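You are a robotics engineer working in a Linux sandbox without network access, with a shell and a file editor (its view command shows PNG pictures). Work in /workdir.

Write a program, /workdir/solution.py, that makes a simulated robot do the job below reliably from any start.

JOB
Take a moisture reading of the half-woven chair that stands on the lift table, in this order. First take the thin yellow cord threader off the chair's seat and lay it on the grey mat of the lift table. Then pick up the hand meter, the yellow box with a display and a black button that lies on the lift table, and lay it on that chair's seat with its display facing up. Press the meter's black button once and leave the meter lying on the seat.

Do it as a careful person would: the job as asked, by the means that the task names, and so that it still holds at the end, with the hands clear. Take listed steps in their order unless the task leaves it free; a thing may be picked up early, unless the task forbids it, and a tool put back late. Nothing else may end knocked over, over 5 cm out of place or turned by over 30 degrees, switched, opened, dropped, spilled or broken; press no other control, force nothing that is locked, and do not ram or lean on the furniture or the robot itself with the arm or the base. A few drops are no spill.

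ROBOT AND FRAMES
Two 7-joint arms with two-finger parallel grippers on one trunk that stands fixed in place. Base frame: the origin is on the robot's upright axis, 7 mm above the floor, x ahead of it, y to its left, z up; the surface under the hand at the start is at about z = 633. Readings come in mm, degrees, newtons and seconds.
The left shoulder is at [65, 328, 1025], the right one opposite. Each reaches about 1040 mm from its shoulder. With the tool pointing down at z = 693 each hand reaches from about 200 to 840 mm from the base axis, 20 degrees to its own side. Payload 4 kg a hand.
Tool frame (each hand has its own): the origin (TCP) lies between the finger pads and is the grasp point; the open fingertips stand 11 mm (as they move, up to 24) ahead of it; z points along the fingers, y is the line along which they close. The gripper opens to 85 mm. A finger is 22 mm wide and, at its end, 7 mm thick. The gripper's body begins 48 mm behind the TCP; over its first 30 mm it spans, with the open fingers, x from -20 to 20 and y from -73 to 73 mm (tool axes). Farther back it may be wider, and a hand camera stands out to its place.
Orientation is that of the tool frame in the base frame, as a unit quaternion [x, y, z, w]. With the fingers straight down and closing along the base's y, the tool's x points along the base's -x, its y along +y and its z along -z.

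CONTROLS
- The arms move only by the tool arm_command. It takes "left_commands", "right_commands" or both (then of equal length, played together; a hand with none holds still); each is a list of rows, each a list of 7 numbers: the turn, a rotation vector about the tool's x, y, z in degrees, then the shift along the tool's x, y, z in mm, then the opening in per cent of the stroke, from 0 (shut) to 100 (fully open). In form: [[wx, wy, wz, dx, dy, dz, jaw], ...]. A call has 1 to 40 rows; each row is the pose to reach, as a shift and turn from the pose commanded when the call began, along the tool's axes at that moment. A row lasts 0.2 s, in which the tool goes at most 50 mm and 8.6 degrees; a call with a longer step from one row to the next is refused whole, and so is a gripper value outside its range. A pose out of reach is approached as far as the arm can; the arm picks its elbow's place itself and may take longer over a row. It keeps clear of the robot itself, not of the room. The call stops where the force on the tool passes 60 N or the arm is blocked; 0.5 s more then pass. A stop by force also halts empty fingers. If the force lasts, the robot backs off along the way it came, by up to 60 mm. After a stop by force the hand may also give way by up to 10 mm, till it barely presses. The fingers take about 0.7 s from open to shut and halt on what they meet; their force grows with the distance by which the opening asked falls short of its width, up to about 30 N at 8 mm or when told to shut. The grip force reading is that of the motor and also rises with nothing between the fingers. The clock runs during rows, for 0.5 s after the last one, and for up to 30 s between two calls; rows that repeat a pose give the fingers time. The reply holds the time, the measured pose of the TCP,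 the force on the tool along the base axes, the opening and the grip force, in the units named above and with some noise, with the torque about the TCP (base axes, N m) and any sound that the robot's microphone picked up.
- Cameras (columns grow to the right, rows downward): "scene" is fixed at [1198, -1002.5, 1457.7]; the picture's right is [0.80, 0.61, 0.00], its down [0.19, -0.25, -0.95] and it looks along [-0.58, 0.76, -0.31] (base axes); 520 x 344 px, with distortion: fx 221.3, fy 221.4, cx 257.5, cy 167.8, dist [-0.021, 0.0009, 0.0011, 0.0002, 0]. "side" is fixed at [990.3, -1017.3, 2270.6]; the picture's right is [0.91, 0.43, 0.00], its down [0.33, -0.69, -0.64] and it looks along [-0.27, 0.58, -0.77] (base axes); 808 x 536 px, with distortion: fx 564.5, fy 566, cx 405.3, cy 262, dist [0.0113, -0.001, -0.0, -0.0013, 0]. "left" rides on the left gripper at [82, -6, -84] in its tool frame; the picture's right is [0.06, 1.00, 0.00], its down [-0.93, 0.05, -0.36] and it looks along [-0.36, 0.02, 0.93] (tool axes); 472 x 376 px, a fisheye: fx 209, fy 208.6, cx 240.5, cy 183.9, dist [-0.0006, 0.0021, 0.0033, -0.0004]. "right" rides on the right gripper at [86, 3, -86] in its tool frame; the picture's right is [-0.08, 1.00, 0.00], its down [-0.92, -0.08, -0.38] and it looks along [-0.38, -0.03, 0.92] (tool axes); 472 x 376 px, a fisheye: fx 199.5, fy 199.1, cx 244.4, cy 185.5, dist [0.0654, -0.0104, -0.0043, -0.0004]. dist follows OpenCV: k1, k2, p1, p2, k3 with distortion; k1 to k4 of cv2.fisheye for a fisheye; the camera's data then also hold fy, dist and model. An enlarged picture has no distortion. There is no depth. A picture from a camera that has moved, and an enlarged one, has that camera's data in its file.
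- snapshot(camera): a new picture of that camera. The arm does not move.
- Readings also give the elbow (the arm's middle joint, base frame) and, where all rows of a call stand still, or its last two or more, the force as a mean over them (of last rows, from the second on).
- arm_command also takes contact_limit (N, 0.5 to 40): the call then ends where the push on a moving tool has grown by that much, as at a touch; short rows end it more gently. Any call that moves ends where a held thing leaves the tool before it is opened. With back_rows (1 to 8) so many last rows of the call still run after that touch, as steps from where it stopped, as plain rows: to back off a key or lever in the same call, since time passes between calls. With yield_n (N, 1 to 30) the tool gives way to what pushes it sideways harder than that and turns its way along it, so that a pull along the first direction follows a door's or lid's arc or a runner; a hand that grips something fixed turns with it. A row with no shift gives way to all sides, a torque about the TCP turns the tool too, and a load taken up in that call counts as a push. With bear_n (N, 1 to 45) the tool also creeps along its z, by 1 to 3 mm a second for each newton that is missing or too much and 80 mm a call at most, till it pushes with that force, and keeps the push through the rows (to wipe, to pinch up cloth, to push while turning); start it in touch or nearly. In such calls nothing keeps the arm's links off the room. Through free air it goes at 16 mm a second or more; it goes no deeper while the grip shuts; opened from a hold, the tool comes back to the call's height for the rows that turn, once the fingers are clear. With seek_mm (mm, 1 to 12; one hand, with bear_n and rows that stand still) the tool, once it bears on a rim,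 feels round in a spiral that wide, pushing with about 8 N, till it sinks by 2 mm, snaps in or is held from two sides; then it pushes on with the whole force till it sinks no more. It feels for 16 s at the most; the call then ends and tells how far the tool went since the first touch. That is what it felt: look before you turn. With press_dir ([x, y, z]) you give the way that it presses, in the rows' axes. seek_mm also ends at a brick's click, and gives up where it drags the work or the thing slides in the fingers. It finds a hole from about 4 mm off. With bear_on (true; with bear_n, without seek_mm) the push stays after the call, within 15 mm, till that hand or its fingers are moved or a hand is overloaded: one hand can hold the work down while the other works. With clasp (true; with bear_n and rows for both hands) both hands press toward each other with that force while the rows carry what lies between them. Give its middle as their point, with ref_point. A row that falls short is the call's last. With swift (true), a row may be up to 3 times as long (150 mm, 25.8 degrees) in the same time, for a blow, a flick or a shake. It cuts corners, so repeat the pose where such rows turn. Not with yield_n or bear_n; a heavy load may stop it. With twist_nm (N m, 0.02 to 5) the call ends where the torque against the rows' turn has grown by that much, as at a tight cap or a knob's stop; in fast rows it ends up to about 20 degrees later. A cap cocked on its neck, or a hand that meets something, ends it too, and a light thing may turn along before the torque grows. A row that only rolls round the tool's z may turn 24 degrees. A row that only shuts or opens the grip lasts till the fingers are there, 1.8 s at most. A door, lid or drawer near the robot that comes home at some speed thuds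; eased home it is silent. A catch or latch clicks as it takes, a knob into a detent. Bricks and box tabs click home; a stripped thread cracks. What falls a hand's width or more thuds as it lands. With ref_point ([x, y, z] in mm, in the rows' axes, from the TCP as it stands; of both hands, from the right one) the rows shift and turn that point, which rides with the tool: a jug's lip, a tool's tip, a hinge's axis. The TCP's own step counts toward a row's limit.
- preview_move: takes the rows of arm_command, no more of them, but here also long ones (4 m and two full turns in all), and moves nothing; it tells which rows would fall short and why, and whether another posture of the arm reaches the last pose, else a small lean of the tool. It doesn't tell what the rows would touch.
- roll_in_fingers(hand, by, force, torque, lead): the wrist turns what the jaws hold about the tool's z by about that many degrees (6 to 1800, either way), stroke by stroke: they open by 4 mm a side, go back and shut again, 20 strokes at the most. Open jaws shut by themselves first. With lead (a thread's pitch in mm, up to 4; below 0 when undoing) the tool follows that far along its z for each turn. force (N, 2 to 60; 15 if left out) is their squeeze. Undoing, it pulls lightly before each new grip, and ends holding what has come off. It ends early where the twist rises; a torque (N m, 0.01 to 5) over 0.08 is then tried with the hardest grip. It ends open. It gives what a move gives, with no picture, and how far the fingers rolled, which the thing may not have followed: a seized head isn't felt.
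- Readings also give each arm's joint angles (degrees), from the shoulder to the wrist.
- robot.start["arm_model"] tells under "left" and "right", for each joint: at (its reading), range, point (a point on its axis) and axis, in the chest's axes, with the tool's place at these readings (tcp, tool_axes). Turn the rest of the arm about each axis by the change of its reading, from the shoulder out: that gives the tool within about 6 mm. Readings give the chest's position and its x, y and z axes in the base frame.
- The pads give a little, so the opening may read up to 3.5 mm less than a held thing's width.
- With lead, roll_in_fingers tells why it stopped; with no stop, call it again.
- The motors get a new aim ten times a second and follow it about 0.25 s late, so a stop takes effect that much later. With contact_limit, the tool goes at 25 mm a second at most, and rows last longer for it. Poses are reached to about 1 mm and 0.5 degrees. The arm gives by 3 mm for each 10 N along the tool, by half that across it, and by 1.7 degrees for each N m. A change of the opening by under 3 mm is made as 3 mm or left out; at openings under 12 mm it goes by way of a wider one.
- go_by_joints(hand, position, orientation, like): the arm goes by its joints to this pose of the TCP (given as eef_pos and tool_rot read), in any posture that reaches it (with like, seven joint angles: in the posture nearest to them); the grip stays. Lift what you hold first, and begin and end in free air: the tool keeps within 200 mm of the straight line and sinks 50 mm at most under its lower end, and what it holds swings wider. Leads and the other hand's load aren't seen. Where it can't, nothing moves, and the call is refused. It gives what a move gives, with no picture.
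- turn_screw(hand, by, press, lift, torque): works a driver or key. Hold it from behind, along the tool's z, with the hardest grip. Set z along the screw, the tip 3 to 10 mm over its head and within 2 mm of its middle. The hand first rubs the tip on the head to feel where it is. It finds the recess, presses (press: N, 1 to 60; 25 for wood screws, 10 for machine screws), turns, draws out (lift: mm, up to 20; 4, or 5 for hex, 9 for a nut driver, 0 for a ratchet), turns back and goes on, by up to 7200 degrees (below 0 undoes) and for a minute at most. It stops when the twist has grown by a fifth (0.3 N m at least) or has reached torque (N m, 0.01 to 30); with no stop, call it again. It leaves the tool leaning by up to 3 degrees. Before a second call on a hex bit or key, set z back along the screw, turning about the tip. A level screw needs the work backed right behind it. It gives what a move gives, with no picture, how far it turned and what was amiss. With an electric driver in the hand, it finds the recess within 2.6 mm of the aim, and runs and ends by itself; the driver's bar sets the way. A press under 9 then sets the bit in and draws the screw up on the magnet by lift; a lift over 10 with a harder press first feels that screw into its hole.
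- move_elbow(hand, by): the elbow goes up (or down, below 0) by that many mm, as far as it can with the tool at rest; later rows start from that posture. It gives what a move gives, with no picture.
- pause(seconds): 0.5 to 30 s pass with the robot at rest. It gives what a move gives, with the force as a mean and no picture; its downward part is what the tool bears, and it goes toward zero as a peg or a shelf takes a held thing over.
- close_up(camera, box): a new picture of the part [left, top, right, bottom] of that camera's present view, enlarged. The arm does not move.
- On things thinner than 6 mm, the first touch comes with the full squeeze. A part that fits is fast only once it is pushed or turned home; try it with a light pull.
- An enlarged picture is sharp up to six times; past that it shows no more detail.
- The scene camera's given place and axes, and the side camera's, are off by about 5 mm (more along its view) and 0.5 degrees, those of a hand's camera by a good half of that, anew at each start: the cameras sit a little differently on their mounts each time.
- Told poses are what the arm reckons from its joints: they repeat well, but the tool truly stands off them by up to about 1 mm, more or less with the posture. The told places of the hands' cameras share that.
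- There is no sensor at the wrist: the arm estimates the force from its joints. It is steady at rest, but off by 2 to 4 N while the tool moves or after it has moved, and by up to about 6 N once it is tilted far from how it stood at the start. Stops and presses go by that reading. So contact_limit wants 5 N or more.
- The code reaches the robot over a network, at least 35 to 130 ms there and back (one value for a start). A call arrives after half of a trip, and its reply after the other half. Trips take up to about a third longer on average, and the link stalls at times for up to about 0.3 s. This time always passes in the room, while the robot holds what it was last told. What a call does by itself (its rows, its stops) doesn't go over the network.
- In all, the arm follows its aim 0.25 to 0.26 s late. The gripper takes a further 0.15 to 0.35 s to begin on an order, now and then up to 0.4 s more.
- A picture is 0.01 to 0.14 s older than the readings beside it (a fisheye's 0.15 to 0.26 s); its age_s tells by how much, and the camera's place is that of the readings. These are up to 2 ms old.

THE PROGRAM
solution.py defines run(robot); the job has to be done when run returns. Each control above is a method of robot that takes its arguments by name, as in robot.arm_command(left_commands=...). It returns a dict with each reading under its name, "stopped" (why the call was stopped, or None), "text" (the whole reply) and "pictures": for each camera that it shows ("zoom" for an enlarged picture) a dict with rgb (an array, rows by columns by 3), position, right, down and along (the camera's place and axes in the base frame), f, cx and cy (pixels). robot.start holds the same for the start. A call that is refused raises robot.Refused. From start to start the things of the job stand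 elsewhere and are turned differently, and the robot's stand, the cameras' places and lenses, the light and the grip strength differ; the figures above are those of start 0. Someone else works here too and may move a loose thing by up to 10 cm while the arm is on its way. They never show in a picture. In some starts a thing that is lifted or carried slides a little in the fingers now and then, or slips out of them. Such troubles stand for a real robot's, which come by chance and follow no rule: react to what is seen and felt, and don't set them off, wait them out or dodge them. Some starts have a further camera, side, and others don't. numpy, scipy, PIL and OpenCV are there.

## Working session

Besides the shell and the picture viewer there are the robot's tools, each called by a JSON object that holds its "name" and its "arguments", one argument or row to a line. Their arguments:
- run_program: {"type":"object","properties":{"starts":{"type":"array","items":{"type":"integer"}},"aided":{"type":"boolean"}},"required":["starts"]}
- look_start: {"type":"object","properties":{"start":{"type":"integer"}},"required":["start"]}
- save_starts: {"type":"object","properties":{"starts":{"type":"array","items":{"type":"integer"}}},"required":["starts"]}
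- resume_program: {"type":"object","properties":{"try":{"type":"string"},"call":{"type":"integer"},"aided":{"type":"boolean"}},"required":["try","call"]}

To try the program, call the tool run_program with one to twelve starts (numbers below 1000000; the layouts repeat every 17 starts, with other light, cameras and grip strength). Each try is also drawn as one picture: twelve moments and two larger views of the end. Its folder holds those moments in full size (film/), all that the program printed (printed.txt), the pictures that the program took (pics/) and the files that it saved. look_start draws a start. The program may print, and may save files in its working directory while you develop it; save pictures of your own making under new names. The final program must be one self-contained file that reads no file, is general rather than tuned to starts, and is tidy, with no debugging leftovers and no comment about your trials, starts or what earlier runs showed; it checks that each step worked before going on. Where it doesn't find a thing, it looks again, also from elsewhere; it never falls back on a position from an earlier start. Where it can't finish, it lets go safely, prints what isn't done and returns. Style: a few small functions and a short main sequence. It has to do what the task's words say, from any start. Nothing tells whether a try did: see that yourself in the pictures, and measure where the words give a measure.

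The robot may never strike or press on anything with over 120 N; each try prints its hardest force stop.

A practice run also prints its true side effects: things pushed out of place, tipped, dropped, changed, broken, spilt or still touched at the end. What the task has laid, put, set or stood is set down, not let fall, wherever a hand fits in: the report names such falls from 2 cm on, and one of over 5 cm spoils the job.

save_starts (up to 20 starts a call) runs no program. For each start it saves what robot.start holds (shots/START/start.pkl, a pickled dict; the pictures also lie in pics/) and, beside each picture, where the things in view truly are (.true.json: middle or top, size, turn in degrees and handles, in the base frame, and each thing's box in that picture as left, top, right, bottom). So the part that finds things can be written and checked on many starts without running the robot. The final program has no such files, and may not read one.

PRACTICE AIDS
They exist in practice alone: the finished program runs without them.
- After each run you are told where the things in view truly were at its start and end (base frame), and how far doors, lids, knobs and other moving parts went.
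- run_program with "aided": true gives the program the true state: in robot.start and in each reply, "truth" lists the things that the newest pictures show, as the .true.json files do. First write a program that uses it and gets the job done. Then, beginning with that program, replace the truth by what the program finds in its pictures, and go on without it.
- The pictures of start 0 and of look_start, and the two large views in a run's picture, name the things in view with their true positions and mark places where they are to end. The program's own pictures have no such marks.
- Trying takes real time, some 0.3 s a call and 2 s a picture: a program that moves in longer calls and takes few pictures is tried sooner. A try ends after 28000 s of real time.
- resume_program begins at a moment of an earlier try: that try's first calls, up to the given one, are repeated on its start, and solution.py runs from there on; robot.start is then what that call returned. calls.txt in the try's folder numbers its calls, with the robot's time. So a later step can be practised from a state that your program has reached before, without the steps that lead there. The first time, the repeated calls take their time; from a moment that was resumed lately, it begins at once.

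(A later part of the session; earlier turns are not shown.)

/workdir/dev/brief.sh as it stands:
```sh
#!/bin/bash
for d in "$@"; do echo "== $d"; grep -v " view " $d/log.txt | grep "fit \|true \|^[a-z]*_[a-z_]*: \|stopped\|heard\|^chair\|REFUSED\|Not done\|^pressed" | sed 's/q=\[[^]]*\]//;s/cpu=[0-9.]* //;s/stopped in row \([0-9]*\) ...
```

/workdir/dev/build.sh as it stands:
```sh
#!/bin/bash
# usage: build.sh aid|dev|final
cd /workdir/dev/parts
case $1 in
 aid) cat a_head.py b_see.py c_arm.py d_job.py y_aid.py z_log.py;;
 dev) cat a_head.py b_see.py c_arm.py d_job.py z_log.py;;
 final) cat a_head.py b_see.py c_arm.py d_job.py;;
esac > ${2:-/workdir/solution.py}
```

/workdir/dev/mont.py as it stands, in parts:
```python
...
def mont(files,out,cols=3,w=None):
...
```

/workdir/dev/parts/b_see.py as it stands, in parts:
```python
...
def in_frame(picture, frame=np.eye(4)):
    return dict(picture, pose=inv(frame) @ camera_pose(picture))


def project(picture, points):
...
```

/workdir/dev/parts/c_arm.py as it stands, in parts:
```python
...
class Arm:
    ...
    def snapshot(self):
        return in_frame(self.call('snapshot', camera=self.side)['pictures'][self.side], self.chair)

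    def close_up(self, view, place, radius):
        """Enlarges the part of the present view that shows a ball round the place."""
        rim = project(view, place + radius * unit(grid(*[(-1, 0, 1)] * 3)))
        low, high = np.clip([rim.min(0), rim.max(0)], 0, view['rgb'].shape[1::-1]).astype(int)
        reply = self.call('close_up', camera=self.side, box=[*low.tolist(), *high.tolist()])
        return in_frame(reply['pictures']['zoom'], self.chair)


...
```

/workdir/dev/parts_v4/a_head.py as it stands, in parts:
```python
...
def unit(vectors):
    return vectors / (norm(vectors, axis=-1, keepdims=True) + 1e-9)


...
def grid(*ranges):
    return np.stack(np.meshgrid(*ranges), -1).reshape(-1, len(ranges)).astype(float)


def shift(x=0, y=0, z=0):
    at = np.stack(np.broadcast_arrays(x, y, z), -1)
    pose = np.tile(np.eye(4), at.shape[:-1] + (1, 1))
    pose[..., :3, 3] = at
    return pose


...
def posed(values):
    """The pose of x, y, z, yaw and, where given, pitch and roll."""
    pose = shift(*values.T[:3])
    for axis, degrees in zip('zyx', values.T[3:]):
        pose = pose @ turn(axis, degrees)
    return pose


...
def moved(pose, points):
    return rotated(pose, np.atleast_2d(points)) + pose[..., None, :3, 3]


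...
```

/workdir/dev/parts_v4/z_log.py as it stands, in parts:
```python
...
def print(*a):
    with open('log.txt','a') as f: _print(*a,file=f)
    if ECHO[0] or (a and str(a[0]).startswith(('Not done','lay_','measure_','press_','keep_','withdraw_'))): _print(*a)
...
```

{"name": "run_program", "arguments": {
  "starts": [5100,6121,7142,8163,9184,10205,11226,12247,13268,14289,15314,16335]
}}

```text
start 5100: the program ran to its end; ended at 145 s after 104 calls; force stops 0; side effects: none; picture: runs/018_start5100/film.png
truly, at the start (base frame, mm): cord threader middle [846.0, -173.0, 1082.0], turned -119.0 degrees; lift table mat top [636.0, -94.0, 633.0], turned -133.0 degrees; moisture meter middle [580.0, -511.0, 646.0], turned 156.0 degrees; half-woven chair middle [709.0, -145.0, 1028.0], turned -130.0 degrees; moisture meter read button middle [587.0, -495.0, 664.0], slid to -0.0 (shut 0.0, open 4.0); dark tie cord middle [419.0, -334.0, 787.0]
truly, at the end (base frame, mm): cord threader middle [515.0, -313.0, 641.0], turned -42.0 degrees; lift table mat top [636.0, -94.0, 633.0], turned -133.0 degrees; moisture meter middle [624.0, -227.0, 1085.0], turned 140.0 degrees; half-woven chair middle [709.0, -145.0, 1028.0], turned -130.0 degrees; moisture meter read button middle [635.0, -214.0, 1103.0], slid to -0.0 (shut 0.0, open 4.0); dark tie cord middle [419.0, -334.0, 787.0]
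truly, parts that move: moisture meter read button slides from 0 (shut) to 4 (open) mm: -0 at the start, -0 to 4 on the way, -0 at the end; blue pliers handle turns from 0 (shut) to 110 (open) degrees: 62 at the start, 62 to 62 on the way, 62 at the end; air stapler trigger slides from 0 (shut) to 6 (open) mm: -0 at the start, -0 to -0 on the way, -0 at the end; lift table platform slides from -200 (shut) to 120 (open) mm: -0 at the start, -0 to -0 on the way, -0 at the end; lift table outer arms turns from -30 (shut) to 25 (open) degrees: -0 at the start, -0 to -0 on the way, -0 at the end; lift table pump pedal turns from 0 (shut) to 30 (open) degrees: -0 at the start, -0 to -0 on the way, -0 at the end

start 6121: the program ran to its end; ended at 156 s after 108 calls; force stops 0; side effects: none; picture: runs/018_start6121/film.png
truly, at the start (base frame, mm): cord threader middle [846.0, -342.0, 1092.0], turned -128.0 degrees; lift table mat top [650.0, -231.0, 644.0], turned -142.0 degrees; moisture meter middle [514.0, -594.0, 657.0], turned 103.0 degrees; half-woven chair middle [715.0, -293.0, 1039.0], turned -139.0 degrees; moisture meter read button middle [530.0, -591.0, 675.0], slid to -0.0 (shut 0.0, open 4.0); dark tie cord middle [398.0, -435.0, 798.0]
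truly, at the end (base frame, mm): cord threader middle [501.0, -425.0, 651.0], turned -60.0 degrees; lift table mat top [650.0, -231.0, 644.0], turned -142.0 degrees; moisture meter middle [621.0, -359.0, 1096.0], turned 131.0 degrees; half-woven chair middle [715.0, -293.0, 1039.0], turned -139.0 degrees; moisture meter read button middle [633.0, -348.0, 1114.0], slid to -0.0 (shut 0.0, open 4.0); dark tie cord middle [398.0, -435.0, 798.0]
truly, parts that move: moisture meter read button slides from 0 (shut) to 4 (open) mm: -0 at the start, -0 to 4 on the way, -0 at the end; blue pliers handle turns from 0 (shut) to 110 (open) degrees: 62 at the start, 62 to 62 on the way, 62 at the end; air stapler trigger slides from 0 (shut) to 6 (open) mm: -0 at the start, -0 to -0 on the way, -0 at the end; lift table platform slides from -200 (shut) to 120 (open) mm: -0 at the start, -0 to -0 on the way, -0 at the end; lift table outer arms turns from -30 (shut) to 25 (open) degrees: -0 at the start, -0 to -0 on the way, -0 at the end; lift table inner arms turns from -60 (shut) to 50 (open) degrees: -0 at the start, -0 to -0 on the way, -0 at the end; lift table pump pedal turns from 0 (shut) to 30 (open) degrees: -0 at the start, -0 to -0 on the way, -0 at the end

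start 7142: the program ran to its end; ended at 160 s after 107 calls; force stops 0; side effects: none; picture: runs/018_start7142/film.png
truly, at the start (base frame, mm): cord threader middle [821.0, -317.0, 1080.0], turned -122.0 degrees; lift table mat top [616.0, -224.0, 632.0], turned -136.0 degrees; moisture meter middle [536.0, -589.0, 645.0], turned 36.0 degrees; half-woven chair middle [686.0, -279.0, 1027.0], turned -134.0 degrees; moisture meter read button middle [546.0, -602.0, 663.0], slid to -0.0 (shut 0.0, open 4.0); dark tie cord middle [384.0, -450.0, 786.0]
truly, at the end (base frame, mm): cord threader middle [484.0, -453.0, 639.0], turned -53.0 degrees; lift table mat top [616.0, -224.0, 632.0], turned -136.0 degrees; moisture meter middle [609.0, -343.0, 1084.0], turned -44.0 degrees; half-woven chair middle [686.0, -279.0, 1027.0], turned -134.0 degrees; moisture meter read button middle [597.0, -355.0, 1102.0], slid to -0.0 (shut 0.0, open 4.0); dark tie cord middle [384.0, -450.0, 786.0]
truly, parts that move: moisture meter read button slides from 0 (shut) to 4 (open) mm: -0 at the start, -0 to 4 on the way, -0 at the end; floor lamp head turns from -70 (shut) to 50 (open) degrees: 0 at the start, 0 to 0 on the way, 0 at the end; blue pliers handle turns from 0 (shut) to 110 (open) degrees: 62 at the start, 62 to 62 on the way, 62 at the end; lift table platform slides from -200 (shut) to 120 (open) mm: -0 at the start, -0 to -0 on the way, -0 at the end; air stapler trigger slides from 0 (shut) to 6 (open) mm: -0 at the start, -0 to -0 on the way, -0 at the end; lift table outer arms turns from -30 (shut) to 25 (open) degrees: -0 at the start, -0 to -0 on the way, -0 at the end; lift table inner arms turns from -60 (shut) to 50 (open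) degrees: -0 at the start, -0 to -0 on the way, -0 at the end; lift table pump pedal turns from 0 (shut) to 30 (open) degrees: -0 at the start, -0 to -0 on the way, -0 at the end

start 8163: the program ran to its end; ended at 156 s after 106 calls; force stops 0; side effects: none; picture: runs/018_start8163/film.png
truly, at the start (base frame, mm): cord threader middle [879.0, 434.0, 1097.0], turned -161.0 degrees; lift table mat top [778.0, 635.0, 649.0], turned -175.0 degrees; moisture meter middle [452.0, 398.0, 662.0], turned 10.0 degrees; half-woven chair middle [797.0, 548.0, 1044.0], turned -173.0 degrees; moisture meter read button middle [455.0, 381.0, 680.0], slid to -0.0 (shut 0.0, open 4.0); dark tie cord middle [455.0, 605.0, 803.0]
truly, at the end (base frame, mm): cord threader middle [541.0, 550.0, 656.0], turned -96.0 degrees; lift table mat top [778.0, 635.0, 649.0], turned -175.0 degrees; moisture meter middle [682.0, 543.0, 1101.0], turned 98.0 degrees; half-woven chair middle [797.0, 548.0, 1044.0], turned -173.0 degrees; moisture meter read button middle [699.0, 545.0, 1119.0], slid to -0.0 (shut 0.0, open 4.0); dark tie cord middle [455.0, 605.0, 803.0]
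truly, parts that move: moisture meter read button slides from 0 (shut) to 4 (open) mm: -0 at the start, -0 to 4 on the way, -0 at the end; blue pliers handle turns from 0 (shut) to 110 (open) degrees: 62 at the start, 62 to 62 on the way, 62 at the end; air stapler trigger slides from 0 (shut) to 6 (open) mm: -0 at the start, -0 to -0 on the way, -0 at the end; lift table platform slides from -200 (shut) to 120 (open) mm: -0 at the start, -0 to -0 on the way, -0 at the end; lift table outer arms turns from -30 (shut) to 25 (open) degrees: -0 at the start, -0 to -0 on the way, -0 at the end; lift table inner arms turns from -60 (shut) to 50 (open) degrees: -0 at the start, -0 to -0 on the way, -0 at the end; lift table pump pedal turns from 0 (shut) to 30 (open) degrees: -0 at the start, -0 to -0 on the way, -0 at the end

start 9184: the program ran to its end; ended at 167 s after 117 calls; force stops 0; side effects: none; picture: runs/018_start9184/film.png
truly, at the start (base frame, mm): cord threader middle [828.0, -177.0, 1092.0], turned -122.0 degrees; lift table mat top [622.0, -88.0, 644.0], turned -135.0 degrees; moisture meter middle [551.0, -455.0, 657.0], turned -133.0 degrees; half-woven chair middle [693.0, -142.0, 1039.0], turned -133.0 degrees; moisture meter read button middle [539.0, -443.0, 675.0], slid to -0.0 (shut 0.0, open 4.0); dark tie cord middle [393.0, -317.0, 798.0]
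truly, at the end (base frame, mm): cord threader middle [489.0, -294.0, 651.0], turned -43.0 degrees; lift table mat top [622.0, -88.0, 644.0], turned -135.0 degrees; moisture meter middle [606.0, -222.0, 1096.0], turned 136.0 degrees; half-woven chair middle [693.0, -142.0, 1039.0], turned -133.0 degrees; moisture meter read button middle [618.0, -209.0, 1114.0], slid to -0.0 (shut 0.0, open 4.0); dark tie cord middle [393.0, -317.0, 798.0]
truly, parts that move: moisture meter read button slides from 0 (shut) to 4 (open) mm: -0 at the start, -0 to 4 on the way, -0 at the end; blue pliers handle turns from 0 (shut) to 110 (open) degrees: 62 at the start, 62 to 62 on the way, 62 at the end; air stapler trigger slides from 0 (shut) to 6 (open) mm: -0 at the start, -0 to -0 on the way, -0 at the end; lift table platform slides from -200 (shut) to 120 (open) mm: -0 at the start, -0 to -0 on the way, -0 at the end; lift table outer arms turns from -30 (shut) to 25 (open) degrees: -0 at the start, -0 to -0 on the way, -0 at the end; lift table inner arms turns from -60 (shut) to 50 (open) degrees: -0 at the start, -0 to -0 on the way, -0 at the end
lay_meter_on_seat: the meter is no longer where it was

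start 10205: the program ran to its end; ended at 150 s after 107 calls; force stops 0; side effects: none; picture: runs/018_start10205/film.png
truly, at the start (base frame, mm): cord threader middle [823.0, -321.0, 1082.0], turned -128.0 degrees; lift table mat top [628.0, -211.0, 634.0], turned -141.0 degrees; moisture meter middle [482.0, -603.0, 647.0], turned 22.0 degrees; half-woven chair middle [693.0, -273.0, 1029.0], turned -139.0 degrees; moisture meter read button middle [489.0, -618.0, 665.0], slid to -0.0 (shut 0.0, open 4.0); dark tie cord middle [377.0, -416.0, 788.0]
truly, at the end (base frame, mm): cord threader middle [472.0, -477.0, 641.0], turned -104.0 degrees; lift table mat top [628.0, -211.0, 634.0], turned -141.0 degrees; moisture meter middle [610.0, -330.0, 1086.0], turned -48.0 degrees; half-woven chair middle [693.0, -273.0, 1029.0], turned -139.0 degrees; moisture meter read button middle [598.0, -341.0, 1104.0], slid to -0.0 (shut 0.0, open 4.0); dark tie cord middle [377.0, -416.0, 788.0]
truly, parts that move: moisture meter read button slides from 0 (shut) to 4 (open) mm: -0 at the start, -0 to 4 on the way, -0 at the end; blue pliers handle turns from 0 (shut) to 110 (open) degrees: 62 at the start, 62 to 62 on the way, 62 at the end; air stapler trigger slides from 0 (shut) to 6 (open) mm: -0 at the start, -0 to -0 on the way, -0 at the end; lift table platform slides from -200 (shut) to 120 (open) mm: -0 at the start, -0 to -0 on the way, -0 at the end; lift table outer arms turns from -30 (shut) to 25 (open) degrees: -0 at the start, -0 to -0 on the way, -0 at the end; lift table inner arms turns from -60 (shut) to 50 (open) degrees: -0 at the start, -0 to -0 on the way, -0 at the end; lift table pump pedal turns from 0 (shut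) to 30 (open) degrees: -0 at the start, -0 to -0 on the way, -0 at the end

start 11226: the program ran to its end; ended at 161 s after 108 calls; force stops 0; side effects: none; picture: runs/018_start11226/film.png
truly, at the start (base frame, mm): cord threader middle [802.0, -305.0, 1084.0], turned -127.0 degrees; lift table mat top [605.0, -196.0, 635.0], turned -141.0 degrees; moisture meter middle [445.0, -546.0, 648.0], turned 125.0 degrees; half-woven chair middle [670.0, -257.0, 1031.0], turned -138.0 degrees; moisture meter read button middle [459.0, -537.0, 667.0], slid to -0.0 (shut 0.0, open 4.0); dark tie cord middle [356.0, -403.0, 790.0]
truly, at the end (base frame, mm): cord threader middle [455.0, -390.0, 643.0], turned -62.0 degrees; lift table mat top [605.0, -196.0, 635.0], turned -141.0 degrees; moisture meter middle [573.0, -325.0, 1087.0], turned 130.0 degrees; half-woven chair middle [670.0, -257.0, 1031.0], turned -138.0 degrees; moisture meter read button middle [586.0, -314.0, 1106.0], slid to -0.0 (shut 0.0, open 4.0); dark tie cord middle [356.0, -403.0, 790.0]
truly, parts that move: moisture meter read button slides from 0 (shut) to 4 (open) mm: -0 at the start, -0 to 4 on the way, -0 at the end; blue pliers handle turns from 0 (shut) to 110 (open) degrees: 62 at the start, 62 to 62 on the way, 62 at the end; air stapler trigger slides from 0 (shut) to 6 (open) mm: -0 at the start, -0 to -0 on the way, -0 at the end; lift table platform slides from -200 (shut) to 120 (open) mm: -0 at the start, -0 to -0 on the way, -0 at the end; lift table outer arms turns from -30 (shut) to 25 (open) degrees: -0 at the start, -0 to -0 on the way, -0 at the end; lift table inner arms turns from -60 (shut) to 50 (open) degrees: -0 at the start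, -0 to -0 on the way, -0 at the end; lift table pump pedal turns from 0 (shut) to 30 (open) degrees: -0 at the start, -0 to -0 on the way, -0 at the end

start 12247: the program ran to its end; ended at 147 s after 103 calls; force stops 0; side effects: none; picture: runs/018_start12247/film.png
truly, at the start (base frame, mm): cord threader middle [775.0, -288.0, 1080.0], turned -125.0 degrees; lift table mat top [575.0, -185.0, 632.0], turned -139.0 degrees; moisture meter middle [460.0, -559.0, 645.0], turned 52.0 degrees; half-woven chair middle [642.0, -244.0, 1027.0], turned -137.0 degrees; moisture meter read button middle [474.0, -569.0, 663.0], slid to -0.0 (shut 0.0, open 4.0); dark tie cord middle [332.0, -399.0, 786.0]
truly, at the end (base frame, mm): cord threader middle [442.0, -409.0, 639.0], turned -58.0 degrees; lift table mat top [575.0, -185.0, 632.0], turned -139.0 degrees; moisture meter middle [560.0, -302.0, 1084.0], turned -48.0 degrees; half-woven chair middle [642.0, -244.0, 1027.0], turned -137.0 degrees; moisture meter read button middle [547.0, -314.0, 1102.0], slid to -0.0 (shut 0.0, open 4.0); dark tie cord middle [332.0, -399.0, 786.0]
truly, parts that move: moisture meter read button slides from 0 (shut) to 4 (open) mm: -0 at the start, -0 to 3.6 on the way, -0 at the end; floor lamp head turns from -70 (shut) to 50 (open) degrees: 0 at the start, 0 to 0 on the way, 0 at the end; blue pliers handle turns from 0 (shut) to 110 (open) degrees: 62 at the start, 62 to 62 on the way, 62 at the end; air stapler trigger slides from 0 (shut) to 6 (open) mm: -0 at the start, -0 to -0 on the way, -0 at the end; lift table platform slides from -200 (shut) to 120 (open) mm: -0 at the start, -0 to -0 on the way, -0 at the end; lift table outer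 arms turns from -30 (shut) to 25 (open) degrees: -0 at the start, -0 to -0 on the way, -0 at the end; lift table inner arms turns from -60 (shut) to 50 (open) degrees: -0 at the start, -0 to -0 on the way, -0 at the end; lift table pump pedal turns from 0 (shut) to 30 (open) degrees: -0 at the start, -0 to -0 on the way, -0 at the end
lay_threader_on_mat: go_by_joints was refused: it found no way there; nothing moved

start 13268: the program ran to its end; ended at 146 s after 102 calls; force stops 0; side effects: none; picture: runs/018_start13268/film.png
truly, at the start (base frame, mm): cord threader middle [810.0, -146.0, 1084.0], turned -120.0 degrees; lift table mat top [600.0, -63.0, 635.0], turned -134.0 degrees; moisture meter middle [562.0, -442.0, 648.0], turned -134.0 degrees; half-woven chair middle [673.0, -115.0, 1030.0], turned -131.0 degrees; moisture meter read button middle [550.0, -430.0, 666.0], slid to -0.0 (shut 0.0, open 4.0); dark tie cord middle [380.0, -300.0, 789.0]
truly, at the end (base frame, mm): cord threader middle [455.0, -289.0, 643.0], turned -91.0 degrees; lift table mat top [600.0, -63.0, 635.0], turned -134.0 degrees; moisture meter middle [589.0, -195.0, 1087.0], turned 139.0 degrees; half-woven chair middle [673.0, -115.0, 1030.0], turned -131.0 degrees; moisture meter read button middle [601.0, -182.0, 1105.0], slid to -0.0 (shut 0.0, open 4.0); dark tie cord middle [380.0, -300.0, 789.0]
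truly, parts that move: moisture meter read button slides from 0 (shut) to 4 (open) mm: -0 at the start, -0 to 4 on the way, -0 at the end; blue pliers handle turns from 0 (shut) to 110 (open) degrees: 62 at the start, 62 to 62 on the way, 62 at the end; air stapler trigger slides from 0 (shut) to 6 (open) mm: -0 at the start, -0 to -0 on the way, -0 at the end; lift table platform slides from -200 (shut) to 120 (open) mm: -0 at the start, -0 to -0 on the way, -0 at the end; lift table outer arms turns from -30 (shut) to 25 (open) degrees: -0 at the start, -0 to -0 on the way, -0 at the end; lift table inner arms turns from -60 (shut) to 50 (open) degrees: -0 at the start, -0 to -0 on the way, -0 at the end; lift table pump pedal turns from 0 (shut) to 30 (open) degrees: -0 at the start, -0 to -0 on the way, -0 at the end

start 14289: the program ran to its end; ended at 202 s after 160 calls; force stops 1, the hardest at 60 N; side effects: none; picture: runs/018_start14289/film.png
truly, at the start (base frame, mm): cord threader middle [813.0, -231.0, 1090.0], turned -120.0 degrees; lift table mat top [605.0, -147.0, 642.0], turned -134.0 degrees; moisture meter middle [526.0, -545.0, 655.0], turned 37.0 degrees; half-woven chair middle [677.0, -200.0, 1037.0], turned -131.0 degrees; moisture meter read button middle [536.0, -559.0, 674.0], slid to -0.0 (shut 0.0, open 4.0); dark tie cord middle [382.0, -383.0, 796.0]
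truly, at the end (base frame, mm): cord threader middle [476.0, -353.0, 649.0], turned -61.0 degrees; lift table mat top [605.0, -147.0, 642.0], turned -134.0 degrees; moisture meter middle [603.0, -269.0, 1094.0], turned -40.0 degrees; half-woven chair middle [683.0, -201.0, 1037.0], turned -132.0 degrees; moisture meter read button middle [592.0, -282.0, 1113.0], slid to -0.0 (shut 0.0, open 4.0); dark tie cord middle [383.0, -387.0, 799.0]
truly, parts that move: moisture meter read button slides from 0 (shut) to 4 (open) mm: -0 at the start, -0 to 4 on the way, -0 at the end; blue pliers handle turns from 0 (shut) to 110 (open) degrees: 62 at the start, 62 to 62 on the way, 62 at the end; air stapler trigger slides from 0 (shut) to 6 (open) mm: -0 at the start, -0 to -0 on the way, -0 at the end; lift table platform slides from -200 (shut) to 120 (open) mm: -0 at the start, -0 to -0 on the way, -0 at the end; lift table outer arms turns from -30 (shut) to 25 (open) degrees: -0 at the start, -0 to -0 on the way, -0 at the end; lift table inner arms turns from -60 (shut) to 50 (open) degrees: -0 at the start, -0 to -0 on the way, -0 at the end
lay_threader_on_mat: the fingers have missed the cord threader
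lay_threader_on_mat: the fingers have missed the cord threader
lay_threader_on_mat: the fingers have missed the cord threader
lay_threader_on_mat: the fingers have missed the cord threader

start 15314: the program ran to its end; ended at 163 s after 119 calls; force stops 0; side effects: none; picture: runs/018_start15314/film.png
truly, at the start (base frame, mm): cord threader middle [903.0, 301.0, 1097.0], turned -167.0 degrees; lift table mat top [822.0, 510.0, 648.0], turned 179.0 degrees; moisture meter middle [502.0, 300.0, 661.0], turned 149.0 degrees; half-woven chair middle [833.0, 422.0, 1043.0], turned -178.0 degrees; moisture meter read button middle [510.0, 315.0, 679.0], slid to -0.0 (shut 0.0, open 4.0); dark tie cord middle [498.0, 513.0, 802.0]
truly, at the end (base frame, mm): cord threader middle [571.0, 458.0, 656.0], turned -91.0 degrees; lift table mat top [822.0, 510.0, 648.0], turned 179.0 degrees; moisture meter middle [719.0, 430.0, 1100.0], turned 92.0 degrees; half-woven chair middle [833.0, 422.0, 1043.0], turned -178.0 degrees; moisture meter read button middle [736.0, 431.0, 1118.0], slid to -0.0 (shut 0.0, open 4.0); dark tie cord middle [498.0, 513.0, 802.0]
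truly, parts that move: moisture meter read button slides from 0 (shut) to 4 (open) mm: -0 at the start, -0 to 4 on the way, -0 at the end; blue pliers handle turns from 0 (shut) to 110 (open) degrees: 62 at the start, 62 to 62 on the way, 62 at the end; air stapler trigger slides from 0 (shut) to 6 (open) mm: -0 at the start, -0 to -0 on the way, -0 at the end; lift table platform slides from -200 (shut) to 120 (open) mm: -0 at the start, -0 to -0 on the way, -0 at the end; lift table outer arms turns from -30 (shut) to 25 (open) degrees: -0 at the start, -0 to -0 on the way, -0 at the end; lift table inner arms turns from -60 (shut) to 50 (open) degrees: -0 at the start, -0 to -0 on the way, -0 at the end; lift table pump pedal turns from 0 (shut) to 30 (open) degrees: -0 at the start, -0 to -0 on the way, -0 at the end
lay_meter_on_seat: the meter is no longer where it was

start 16335: the program ran to its end; ended at 158 s after 108 calls; force stops 0; side effects: none; picture: runs/018_start16335/film.png
truly, at the start (base frame, mm): cord threader middle [810.0, -346.0, 1080.0], turned -125.0 degrees; lift table mat top [609.0, -244.0, 632.0], turned -139.0 degrees; moisture meter middle [457.0, -602.0, 645.0], turned 130.0 degrees; half-woven chair middle [677.0, -303.0, 1027.0], turned -136.0 degrees; moisture meter read button middle [470.0, -591.0, 663.0], slid to -0.0 (shut 0.0, open 4.0); dark tie cord middle [368.0, -460.0, 786.0]
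truly, at the end (base frame, mm): cord threader middle [467.0, -455.0, 639.0], turned -60.0 degrees; lift table mat top [609.0, -244.0, 632.0], turned -139.0 degrees; moisture meter middle [583.0, -373.0, 1084.0], turned 133.0 degrees; half-woven chair middle [677.0, -303.0, 1027.0], turned -136.0 degrees; moisture meter read button middle [596.0, -361.0, 1102.0], slid to -0.0 (shut 0.0, open 4.0); dark tie cord middle [368.0, -460.0, 786.0]
truly, parts that move: moisture meter read button slides from 0 (shut) to 4 (open) mm: -0 at the start, -0 to 4 on the way, -0 at the end; blue pliers handle turns from 0 (shut) to 110 (open) degrees: 62 at the start, 62 to 62 on the way, 62 at the end; air stapler trigger slides from 0 (shut) to 6 (open) mm: -0 at the start, -0 to -0 on the way, -0 at the end; lift table platform slides from -200 (shut) to 120 (open) mm: -0 at the start, -0 to -0 on the way, -0 at the end; lift table outer arms turns from -30 (shut) to 25 (open) degrees: -0 at the start, -0 to -0 on the way, -0 at the end; lift table inner arms turns from -60 (shut) to 50 (open) degrees: -0 at the start, -0 to -0 on the way, -0 at the end; lift table pump pedal turns from 0 (shut) to 30 (open) degrees: -0 at the start, -0 to -0 on the way, -0 at the end
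```

```bash
cd /workdir/runs/018_start14289 && ls pics | grep png | tr '\n' ' '; echo; cut -c1-260 calls.txt | sed -n 1,100p
```

```text
000_left.png 000_right.png 000_scene.png 000_side.png 003_right.png 007_right.png 018_right.png 020_right.png 021_zoom.png 026_right.png 027_zoom.png 030_right.png 031_zoom.png 040_right.png 041_zoom.png 043_right.png 044_zoom.png 046_right.png 047_zoom.png 056_right.png 057_zoom.png 059_right.png 060_zoom.png 062_right.png 063_zoom.png 072_right.png 073_zoom.png 075_right.png 076_zoom.png 078_right.png 079_zoom.png 088_right.png 089_zoom.png 091_right.png 092_zoom.png 094_right.png 095_zoom.png 106_right.png 107_zoom.png 112_right.png 113_zoom.png 124_right.png 125_zoom.png 127_right.png 128_zoom.png 133_right.png 134_zoom.png 136_right.png 137_zoom.png 140_right.png 141_zoom.png 143_right.png 144_zoom.png 150_right.png 151_zoom.png 162_right.png 163_zoom.png 165_right.png 166_zoom.png 168_right.png 169_zoom.png 171_right.png 172_zoom.png 182_right.png 183_zoom.png 
1 8.4 s go_by_joints
2 8.6 s snapshot
3 10.5 s go_by_joints
4 11.9 s go_by_joints
5 13.2 s go_by_joints
6 13.3 s snapshot
7 15.7 s arm_command
8 20.0 s go_by_joints
9 21.6 s arm_command
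10 25.4 s arm_command
11 26.6 s arm_command
12 27.8 s arm_command
13 29.4 s arm_command
14 29.5 s snapshot
15 31.4 s go_by_joints
16 31.5 s snapshot
17 31.7 s close_up
18 34.5 s go_by_joints
19 36.1 s go_by_joints
20 37.8 s go_by_joints
21 37.9 s snapshot
22 38.0 s close_up
23 39.6 s arm_command
24 39.7 s snapshot
25 39.8 s close_up
26 43.2 s arm_command
27 44.8 s arm_command
28 46.5 s arm_command
29 48.1 s arm_command
30 49.4 s arm_command
31 51.2 s arm_command
32 51.3 s snapshot
33 51.5 s close_up
34 52.9 s go_by_joints
35 53.0 s snapshot
36 53.1 s close_up
37 54.6 s arm_command
38 54.7 s snapshot
39 54.9 s close_up
40 58.2 s arm_command
41 59.0 s arm_command
42 61.0 s arm_command
43 61.8 s arm_command
44 63.0 s arm_command
45 64.6 s arm_command
46 64.7 s snapshot
47 65.0 s close_up
48 66.3 s go_by_joints
49 66.4 s snapshot
50 66.5 s close_up
51 68.0 s arm_command
52 68.2 s snapshot
53 68.3 s close_up
54 71.8 s arm_command
55 72.6 s arm_command
56 74.5 s arm_command
57 75.5 s arm_command
58 76.8 s arm_command
59 78.5 s arm_command
60 78.7 s snapshot
61 78.9 s close_up
62 80.2 s go_by_joints
63 80.3 s snapshot
64 80.4 s close_up
65 82.0 s arm_command
66 82.1 s snapshot
67 82.2 s close_up
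68 85.5 s arm_command
69 86.3 s arm_command
70 88.2 s arm_command
71 89.0 s arm_command
72 90.2 s arm_command
73 92.0 s arm_command
74 92.2 s snapshot
75 92.4 s close_up
76 93.6 s go_by_joints
77 93.7 s snapshot
78 93.8 s close_up
79 95.4 s arm_command
80 95.5 s snapshot
81 95.6 s close_up
82 99.5 s arm_command
83 100.3 s arm_command
84 101.9 s arm_command
85 103.3 s arm_command
86 104.9 s arm_command
87 106.5 s arm_command
88 107.7 s arm_command
89 108.9 s arm_command
90 109.0 s snapshot
91 109.2 s close_up
92 111.7 s go_by_joints
93 114.3 s go_by_joints
94 117.1 s go_by_joints
95 117.2 s snapshot
96 117.3 s close_up
97 119.7 s go_by_joints
98 121.2 s go_by_joints
99 122.5 s go_by_joints
100 124.0 s arm_command
```

```bash
cd /workdir/dev && python3 - <<'E'
import glob,cv2,mont
f=sorted(glob.glob('../runs/018_start14289/pics/*zoom.png'))[:18]
mont.mont([cv2.putText(cv2.resize(cv2.imread(x),(270,270)),x[-12:-9],(2,12),0,.45,(0,255,0),1) for x in f],'/workdir/tmp/m.png',6)
E
```

```text
(no output)
```

View /workdir/tmp/m.png

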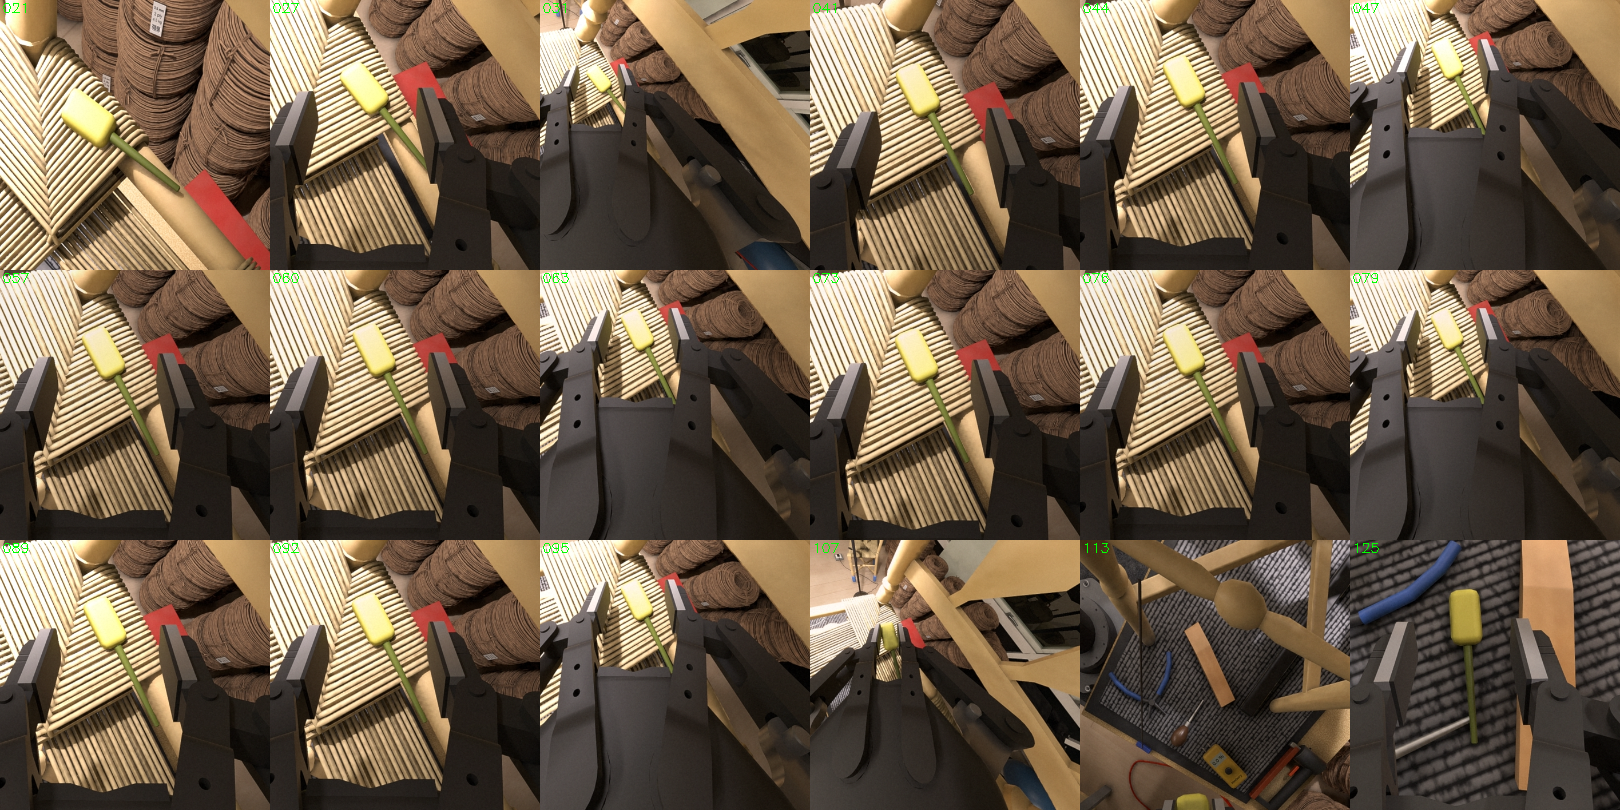

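```bash
cd /workdir/dev && cp ../solution.py /workdir/dev/final_v5.py && cp -r parts parts_v5 && ./build.sh dev
```

```text
(no output)
```

{"name": "run_program", "arguments": {
  "starts": [14289],
  "aided": true
}}

```text
start 14289: the program ran to its end; ended at 159 s after 106 calls; force stops 0; side effects: none; picture: runs/019_start14289/film.png
truly, at the start (base frame, mm): cord threader middle [813.0, -231.0, 1090.0], turned -120.0 degrees; lift table mat top [605.0, -147.0, 642.0], turned -134.0 degrees; moisture meter middle [526.0, -545.0, 655.0], turned 37.0 degrees; half-woven chair middle [677.0, -200.0, 1037.0], turned -131.0 degrees; moisture meter read button middle [536.0, -559.0, 674.0], slid to -0.0 (shut 0.0, open 4.0); dark tie cord middle [382.0, -383.0, 796.0]
truly, at the end (base frame, mm): cord threader middle [489.0, -361.0, 649.0], turned -58.0 degrees; lift table mat top [605.0, -147.0, 642.0], turned -134.0 degrees; moisture meter middle [602.0, -269.0, 1094.0], turned -40.0 degrees; half-woven chair middle [677.0, -200.0, 1037.0], turned -131.0 degrees; moisture meter read button middle [591.0, -282.0, 1113.0], slid to -0.0 (shut 0.0, open 4.0); dark tie cord middle [382.0, -383.0, 797.0]
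truly, parts that move: moisture meter read button slides from 0 (shut) to 4 (open) mm: -0 at the start, -0 to 4 on the way, -0 at the end; air stapler trigger slides from 0 (shut) to 6 (open) mm: -0 at the start, -0 to -0 on the way, -0 at the end; blue pliers handle turns from 0 (shut) to 110 (open) degrees: 62 at the start, 62 to 62 on the way, 62 at the end; lift table platform slides from -200 (shut) to 120 (open) mm: -0 at the start, -0 to -0 on the way, -0 at the end; lift table outer arms turns from -30 (shut) to 25 (open) degrees: -0 at the start, -0 to -0 on the way, -0 at the end; lift table inner arms turns from -60 (shut) to 50 (open) degrees: -0 at the start, -0 to -0 on the way, -0 at the end
```

```bash
cd /workdir/runs && d=$(ls -d 019*); grep -v "^$" $d/log.txt | sed -e 's/cpu=[0-9.]* //' -e 's/q=\[[^]]*\]//' | cut -c1-200 | sed -n 1,110p; tail -1 $d/log.txt
```

```text
1 t=8.3 go_by p=[353.8  17.7 440.6] z=[-18.  -7. -98.] gap=85.3 F=[-1.6  0.5 -0.6]  1.0 
3 t=10.3 go_by p=[282.1  15.4 501.3] z=[-23.  -0. -97.] gap=85.3 F=[ 2.4 -0.9  0.7]  0.0 
4 t=11.7 go_by p=[198.7  13.2 559. ] z=[-31.   6. -95.] gap=85.3 F=[ 0.6 -1.2 -0.1]  1.0 
5 t=13.1 go_by p=[124.9  12.  621.2] z=[-42.  10. -90.] gap=85.3 F=[ 0.8 -0.3  2. ]  1.0 
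7 t=15.7 arm_c p=[130.2  17.7 630. ] z=[-42.  10. -90.] gap=0.0 F=[ 0.7 -0.4  2.2]   
8 t=19.9 go_by p=[110.8 -11.5 547.9] z=[-15.   9. -98.] gap=0.0 F=[-0.3 -0.5 -0.8]  5.0 
9 t=21.5 arm_c p=[104.5  -7.6 492.8] z=[-15.   9. -98.] gap=0.0 F=[ 1.4 -1.  -0.4]   
10 t=25.4 arm_c p=[104.5  -7.9 467.1] z=[-15.   9. -98.] gap=0.0 F=[ 0.2 -1.2  1.5]   stopped in row 16 (right hand): the force on the tool changed by as much as was asked; the commanded pose now lies
11 t=26.6 arm_c p=[104.3  -7.9 492.3] z=[-15.   9. -98.] gap=0.0 F=[-1.6 -1.9 -0.2]   
12 t=27.8 arm_c p=[111.6 -11.1 548.2] z=[-15.   9. -98.] gap=0.0 F=[ 0.1 -0.7 -0.5]   
13 t=29.4 arm_c p=[111.4 -10.9 548.3] z=[-15.   8. -99.] gap=50.0 F=[ 0.6 -1.   0.8]   
15 t=31.4 go_by p=[ 92.3 -54.  622. ] z=[-27.  29. -92.] gap=50.0 F=[ 0.7  0.1 -1.1]  1.0 
   fit cord threader view [-93.4 119.7 446.   10.7] 0.93 [18 56] err [ 5.1  0.1 -1.3 -0.5]
   fit cord threader zoom [-100.5  119.1  446.    10.3] 1.03 [68 79] err [-2.  -0.5 -1.3 -0.9]
18 t=34.1 go_by p=[ 28.5  -0.9 619.8] z=[-39.  44. -80.] gap=50.0 F=[1.1 0.1 0.9]  2.0 
19 t=35.8 go_by p=[-49.3   1.3 574.6] z=[-52.  53. -67.] gap=50.0 F=[ 0.6 -0.8 -0.9]  0.0 
20 t=37.1 go_by p=[-71.2  86.2 526.6] z=[-57.  50. -65.] gap=50.0 F=[ 2.1 -0.8  2.1]  0.0 
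   fit cord threader zoom [-98.8 117.6 446.   10.9] 0.97 [70 76] err [-0.3 -2.  -1.3 -0.3]
23 t=38.9 arm_c p=[-95.4 106.9 486.9] z=[-58.  49. -65.] gap=50.0 F=[ 2.  -0.7  2. ]   
   fit cord threader zoom [-99.5 117.4 446.   10.6] 0.95 [67 56] err [-0.9 -2.3 -1.3 -0.6]
26 t=42.9 arm_c p=[-95.5 106.4 468.2] z=[-58.  50. -64.] gap=50.0 F=[-0.2 -1.4  3.9]   stopped in row 15 (right hand): the force on the tool changed by as much as was asked; the commanded pose now lie
27 t=43.7 arm_c p=[-95.5 106.4 468.3] z=[-58.  50. -64.] gap=50.0 F=[ 0.8 -0.9  3.1]   
28 t=45.9 arm_c p=[-96.6 104.9 470.9] z=[-58.  49. -65.] gap=25.2 F=[-1.9 -1.1  4.7]   
   true cord threader [-99.9 112.8 446.3] in hand [-14.3  -0.9  21.7]
29 t=47.8 arm_c p=[-96.6 104.9 470.8] z=[-58.  49. -65.] gap=33.6 F=[-0.1 -1.8  0.9]   
30 t=49.5 arm_c p=[-95.5 106.5 467.5] z=[-59.  49. -64.] gap=33.6 F=[0.9 1.4 1.2]   stopped in row 6 (right hand): the force on the tool changed by as much as was asked; the commanded pose now lies on
31 t=50.9 arm_c p=[-95.8 106.3 469.7] z=[-58.  50. -64.] gap=24.8 F=[-0.1 -0.2  3.7]   
32 t=52.1 arm_c p=[-95.8 106.3 494.7] z=[-58.  50. -65.] gap=23.9 F=[ 4.3  0.4 -1.1]   
33 t=53.4 arm_c p=[-70.9  87.  527.2] z=[-57.  50. -65.] gap=23.9 F=[ 1.6 -0.1  2.6]   
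   fit cord threader zoom [-79.1  92.8 503.5 -19. ] 0.92 [73 53] err [-2.4 -2.8  0.2 -0.2]
36 t=57.1 go_by p=[ 106.4 -124.4  594.1] z=[-17.  68. -72.] gap=23.9 F=[1.3 0.2 0. ]  1.0 
37 t=61.3 go_by p=[328.7   4.6 607. ] z=[ 28.  48. -83.] gap=23.9 F=[ 2.4 -1.3  0.9]  1.0 
38 t=62.8 go_by p=[256.1 -43.4 439.4] z=[ 16.  12. -98.] gap=23.2 F=[ 0.5 -3.9  2.9]  1.0 
41 t=68.0 go_by p=[387.6 -22.5 702.4] z=[ 38.  51. -77.] gap=22.8 F=[ 2.3  0.2 -0.8]  1.0 
42 t=71.3 go_by p=[432.5  93.5 487.4] z=[ 18.  -3. -98.] gap=22.8 F=[-1.4  0.6 -0.4]  1.0 
43 t=74.5 go_by p=[418.5  73.8 230.2] z=[  4. -59. -81.] gap=22.8 F=[-0.9 -2.1 -2.8]  1.0 
44 t=79.6 go_by p=[248.2 -24.5 101.2] z=[-22. -68. -70.] gap=22.8 F=[ 1.1 -3.1 -2.9]  2.0 
45 t=81.0 arm_c p=[238.1 -54.8  57.3] z=[-22. -68. -70.] gap=22.8 F=[ 0.6 -3.  -2.2]   
   true cord threader [235.9 -62.7  35.3] in hand [-9.9 -0.3 21.3]
46 t=84.7 arm_c p=[237.8 -54.7  34.7] z=[-22. -68. -70.] gap=22.8 F=[-1.4 -0.2 -2.1]   stopped in row 15 (right hand): the force on the tool changed by as much as was asked; the commanded pose now lie
47 t=86.1 arm_c p=[237.8 -54.7  34.7] z=[-22. -68. -70.] gap=42.0 F=[-1.1 -0.6 -2.5]   
48 t=87.3 arm_c p=[237.9 -54.7  57.7] z=[-22. -68. -70.] gap=42.0 F=[ 1.  -0.8 -1.5]   
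49 t=88.7 arm_c p=[247.8 -24.4 101. ] z=[-23. -68. -70.] gap=42.0 F=[ 0.4 -2.1 -2. ]   
   fit cord threader zoom [238.4 -64.3   6.   73. ] 0.99 [87 75] err [ 3.9 -1.7 -0.3 -0.2]
52 t=90.6 arm_c p=[247.8 -24.6 100.6] z=[-22. -68. -70.] gap=78.0 F=[ 0.4 -1.9 -2. ]   
   fit meter view [256.1 -67.4  13.  246.9] 1.01 [21 11 22] err [-103.  -190.9    0.7  -11.2]
   fit meter zoom [262.7 -35.7  13.   63.8] 0.90 [28 17 15] err [ -96.4 -159.1    0.7  165.6]
55 t=93.2 go_by p=[318.9  18.  173.2] z=[-25. -57. -79.] gap=78.0 F=[ 0.7 -0.8 -3.1]  2.0 
56 t=94.7 go_by p=[345.6  25.  295.4] z=[-15. -41. -90.] gap=78.0 F=[ 0.6 -0.2 -2.5]  2.0 
57 t=96.2 go_by p=[352.9  36.6 440. ] z=[-17. -12. -98.] gap=78.0 F=[-1.1 -0.3  0.1]  1.0 
   fit meter view [360.9 118.6  13.   77.6] 1.00 [ 74 -18 -18] err [  1.7  -4.9   0.7 179.4]
   fit meter zoom [ 363.1  121.5   13.  -101.8] 0.99 [83 83 73] err [ 3.9 -1.9  0.7  0.1]
60 t=98.5 go_by p=[345.9  40.6 439.5] z=[-15. -13. -98.] gap=78.0 F=[ 0.  -1.8 -1.2]  1.0 
63 t=102.3 go_by p=[364.3 127.7 112.6] z=[ -7. -34. -94.] gap=78.0 F=[-2.1  0.6 -2.4]  2.0 
   fit meter zoom [ 364.2  125.    13.  -102.1] 1.01 [81 69 71] err [ 5.1  1.6  0.7 -0.2]
66 t=104.2 arm_c p=[362.7 116.5  57.4] z=[ -7. -33. -94.] gap=78.0 F=[ 0.3 -0.8 -1.3]   
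   fit meter zoom [ 364.   125.9   13.  -101.9] 1.01 [80 74 67] err [ 4.9  2.5  0.7 -0.1]
69 t=108.0 arm_c p=[361.9 117.6  31.5] z=[ -8. -33. -94.] gap=78.0 F=[ 0.5 -0.7 -1.3]   
70 t=110.1 arm_c p=[361.7 117.3  31.2] z=[ -7. -34. -94.] gap=50.4 F=[-1.  -2.3 -1.4]   
71 t=111.4 arm_c p=[362.2 117.6  59.6] z=[ -7. -34. -94.] gap=50.4 F=[ 0.1 -1.5 -3.5]   
72 t=112.6 arm_c p=[363.5 127.7 112.1] z=[ -7. -33. -94.] gap=50.0 F=[-2.8 -0.6 -3.5]   
   fit meter zoom [ 369.2  133.8   93.9 -102.6] 0.96 [72 59 80] err [ 4.5  1.5  2.6 -0.8]
75 t=115.7 go_by p=[342.6  90.4 390.9] z=[ -6. -15. -99.] gap=50.0 F=[-0.7 -0.7 -2.8]  0.0 
76 t=118.3 go_by p=[268.2  18.5 561.2] z=[-10.   8. -99.] gap=50.0 F=[ 0.3 -1.4 -1. ]  1.0 
77 t=121.1 go_by p=[117.8  -6.8 551.9] z=[-34.  -0. -94.] gap=50.0 F=[ 0.4  0.4 -3.5]  0.0 
78 t=122.7 arm_c p=[103.   -6.6 497.4] z=[-34.  -1. -94.] gap=50.0 F=[ 0.3 -1.7 -1.3]   
   true meter [106.3  -7.1 473.3] in hand [-11.3  -0.5  21.5]
79 t=125.1 arm_c p=[103.   -7.4 486.7] z=[-34.  -0. -94.] gap=50.0 F=[-1.3 -2.  -1.4]   stopped in row 9 (right hand): the force on the tool changed by as much as was asked; the commanded pose now lie
80 t=126.4 arm_c p=[102.6  -7.5 487. ] z=[-34.  -1. -94.] gap=50.0 F=[ 0.6 -0.7 -0.6]   stopped in row 3 (right hand): the force on the tool changed by as much as was asked; the commanded pose now lie
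81 t=127.8 arm_c p=[102.6  -7.5 487. ] z=[-34.  -1. -94.] gap=70.0 F=[ 0.5 -0.9  0. ]   
   true meter [106.9  -7.8 451.3] in hand [-16.2  -0.3  32.1]
82 t=128.8 arm_c p=[102.8  -7.5 497. ] z=[-34.  -1. -94.] gap=70.0 F=[-1.3 -1.7 -0.6]   
83 t=130.0 arm_c p=[118.5  -6.4 553. ] z=[-34.  -0. -94.] gap=70.0 F=[-0.2 -1.6 -1.2]   
   fit meter zoom [109.5 -12.1 451.6 180.8] 1.00 [78 75 74] err [ 2.6 -4.2  0.3 -0.4]
86 t=132.1 arm_c p=[118.3  -6.2 552.4] z=[-34.  -0. -94.] gap=78.0 F=[ 0.  -1.8 -1.3]   
   fit meter view [ 108.5  -12.7  453.  -179. ] 1.00 [82 29 70] err [ 1.6 -4.9  1.7 -0.2]
   fit meter zoom [ 109.4  -12.   453.  -179. ] 0.99 [78 73 75] err [ 2.4 -4.2  1.7 -0.2]
89 t=134.7 go_by p=[132.6 -15.6 584.8] z=[-33.   8. -94.] gap=78.0 F=[ 0.8 -2.5  0.2]  0.0 
   fit meter zoom [ 108.2  -12.3  453.  -178.7] 0.99 [75 73 76] err [ 1.3 -4.4  1.7  0.1]
92 t=136.8 arm_c p=[117.3 -10.9 530. ] z=[-34.   8. -94.] gap=78.0 F=[ 0.1 -1.3 -1.5]   
   fit meter zoom [ 108.3  -12.4  453.  -179.6] 1.00 [76 68 74] err [ 1.3 -4.6  1.7 -0.8]
95 t=139.4 arm_c p=[117.  -11.  529.7] z=[-34.   8. -94.] gap=0.0 F=[ 0.  -1.  -1.1]   
96 t=140.2 arm_c p=[116.6 -11.2 522.2] z=[-32.   9. -94.] gap=0.0 F=[ 0.8 -0.3 -0.5]   
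97 t=142.5 arm_c p=[117.  -12.2 506.7] z=[-33.   9. -94.] gap=0.0 F=[-0.5 -0.1 -1.1]   
98 t=144.3 arm_c p=[116.6 -12.7 496.3] z=[-34.  10. -94.] gap=0.0 F=[-1.  -1.7 13.1]   heard: click
99 t=145.7 arm_c p=[116.7 -12.1 523.4] z=[-34.   9. -94.] gap=0.0 F=[ 0.8 -0.8 -0.4]   
100 t=147.1 arm_c p=[133.  -14.6 584.4] z=[-33.   8. -94.] gap=0.0 F=[ 0.7 -0.3 -1. ]   
101 t=148.9 arm_c p=[132.7 -14.6 584.2] z=[-33.   8. -94.] gap=77.6 F=[ 0.9  0.1 -1. ]   
   fit meter view [ 107.5  -13.2  453.  -178.9] 1.00 [81 37 68] err [ 0.6 -5.3  1.7 -0.1]
   fit meter zoom [ 108.5  -12.3  453.  -178.7] 0.99 [73 76 76] err [ 1.6 -4.4  1.7  0.1]
104 t=152.7 go_by p=[188.  -49.5 559.2] z=[-31. -12. -94.] gap=77.6 F=[ 0.  -1.4 -2.7]  1.0 
105 t=155.7 go_by p=[255.7 -97.2 543. ] z=[-18. -11. -98.] gap=77.6 F=[ 0.5 -1.8 -1.3]  1.0 
106 t=158.5 go_by p=[ 300.7 -136.2  487.1] z=[  -0.   -0. -100.] gap=77.6 F=[-0.2 -1.6 -0.2]  0.0 
chair [ 673.8 -199.1  642.7] -131.2 ([677.0, -200.0], 642.0, -131.0)
chair [ 673.8 -199.1  642.7] -131.2 ([677.0, -200.0], 642.0, -131.0)
```

```bash
cd /workdir/dev && cat parts/a_head.py parts/b_see.py parts/c_arm.py parts/d_job.py > ../solution.py && cat > probe_tail.py <<'E'

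def run(robot):
    np.set_printoptions(suppress=True,precision=1,linewidth=200)
    chair=posed(np.array([673.8,-199.1,642.7,-131.2]))
    s=robot.start
    def tool(r):
        p=shift(*r['right_eef_pos']);p[:3,:3]=Rotation.from_quat(r['right_tool_rot']).as_matrix();return inv(chair)@p
    T=tool(s)
    print(T[:3,3],(T[:3,2]*100).round(),'y',(T[:3,1]*100).round(),s['right_finger_gap'],s['right_force'],s['right_torque'],s['stopped'])
    tr={}
    for cam in ('scene','side','right'):
        v=in_frame(robot.snapshot(camera=cam)['pictures'][cam],chair)
        c=moved(T,(0,0,-20 if cam!='right' else 15))[0]
        rim=project(v,c+(140 if cam!='right' else 55)*unit(grid(*[(-1,0,1)]*3)))
        lo,hi=np.clip([rim.min(0),rim.max(0)],0,v['rgb'].shape[1::-1]).astype(int)
        r=robot.close_up(camera=cam,box=[*lo.tolist(),*hi.tolist()])
        tr.update({t['name']:t for t in r.get('truth',[])})
    for n,t in tr.items():
        if n in('cord threader','half-woven chair','moisture meter'): print(n,moved(inv(chair),t['centre'])[0],t['yaw']+131.2,t['size'],t.get('foot_top_z'))
E
cat probe_tail.py >> ../solution.py
```

```text
(no output)
```

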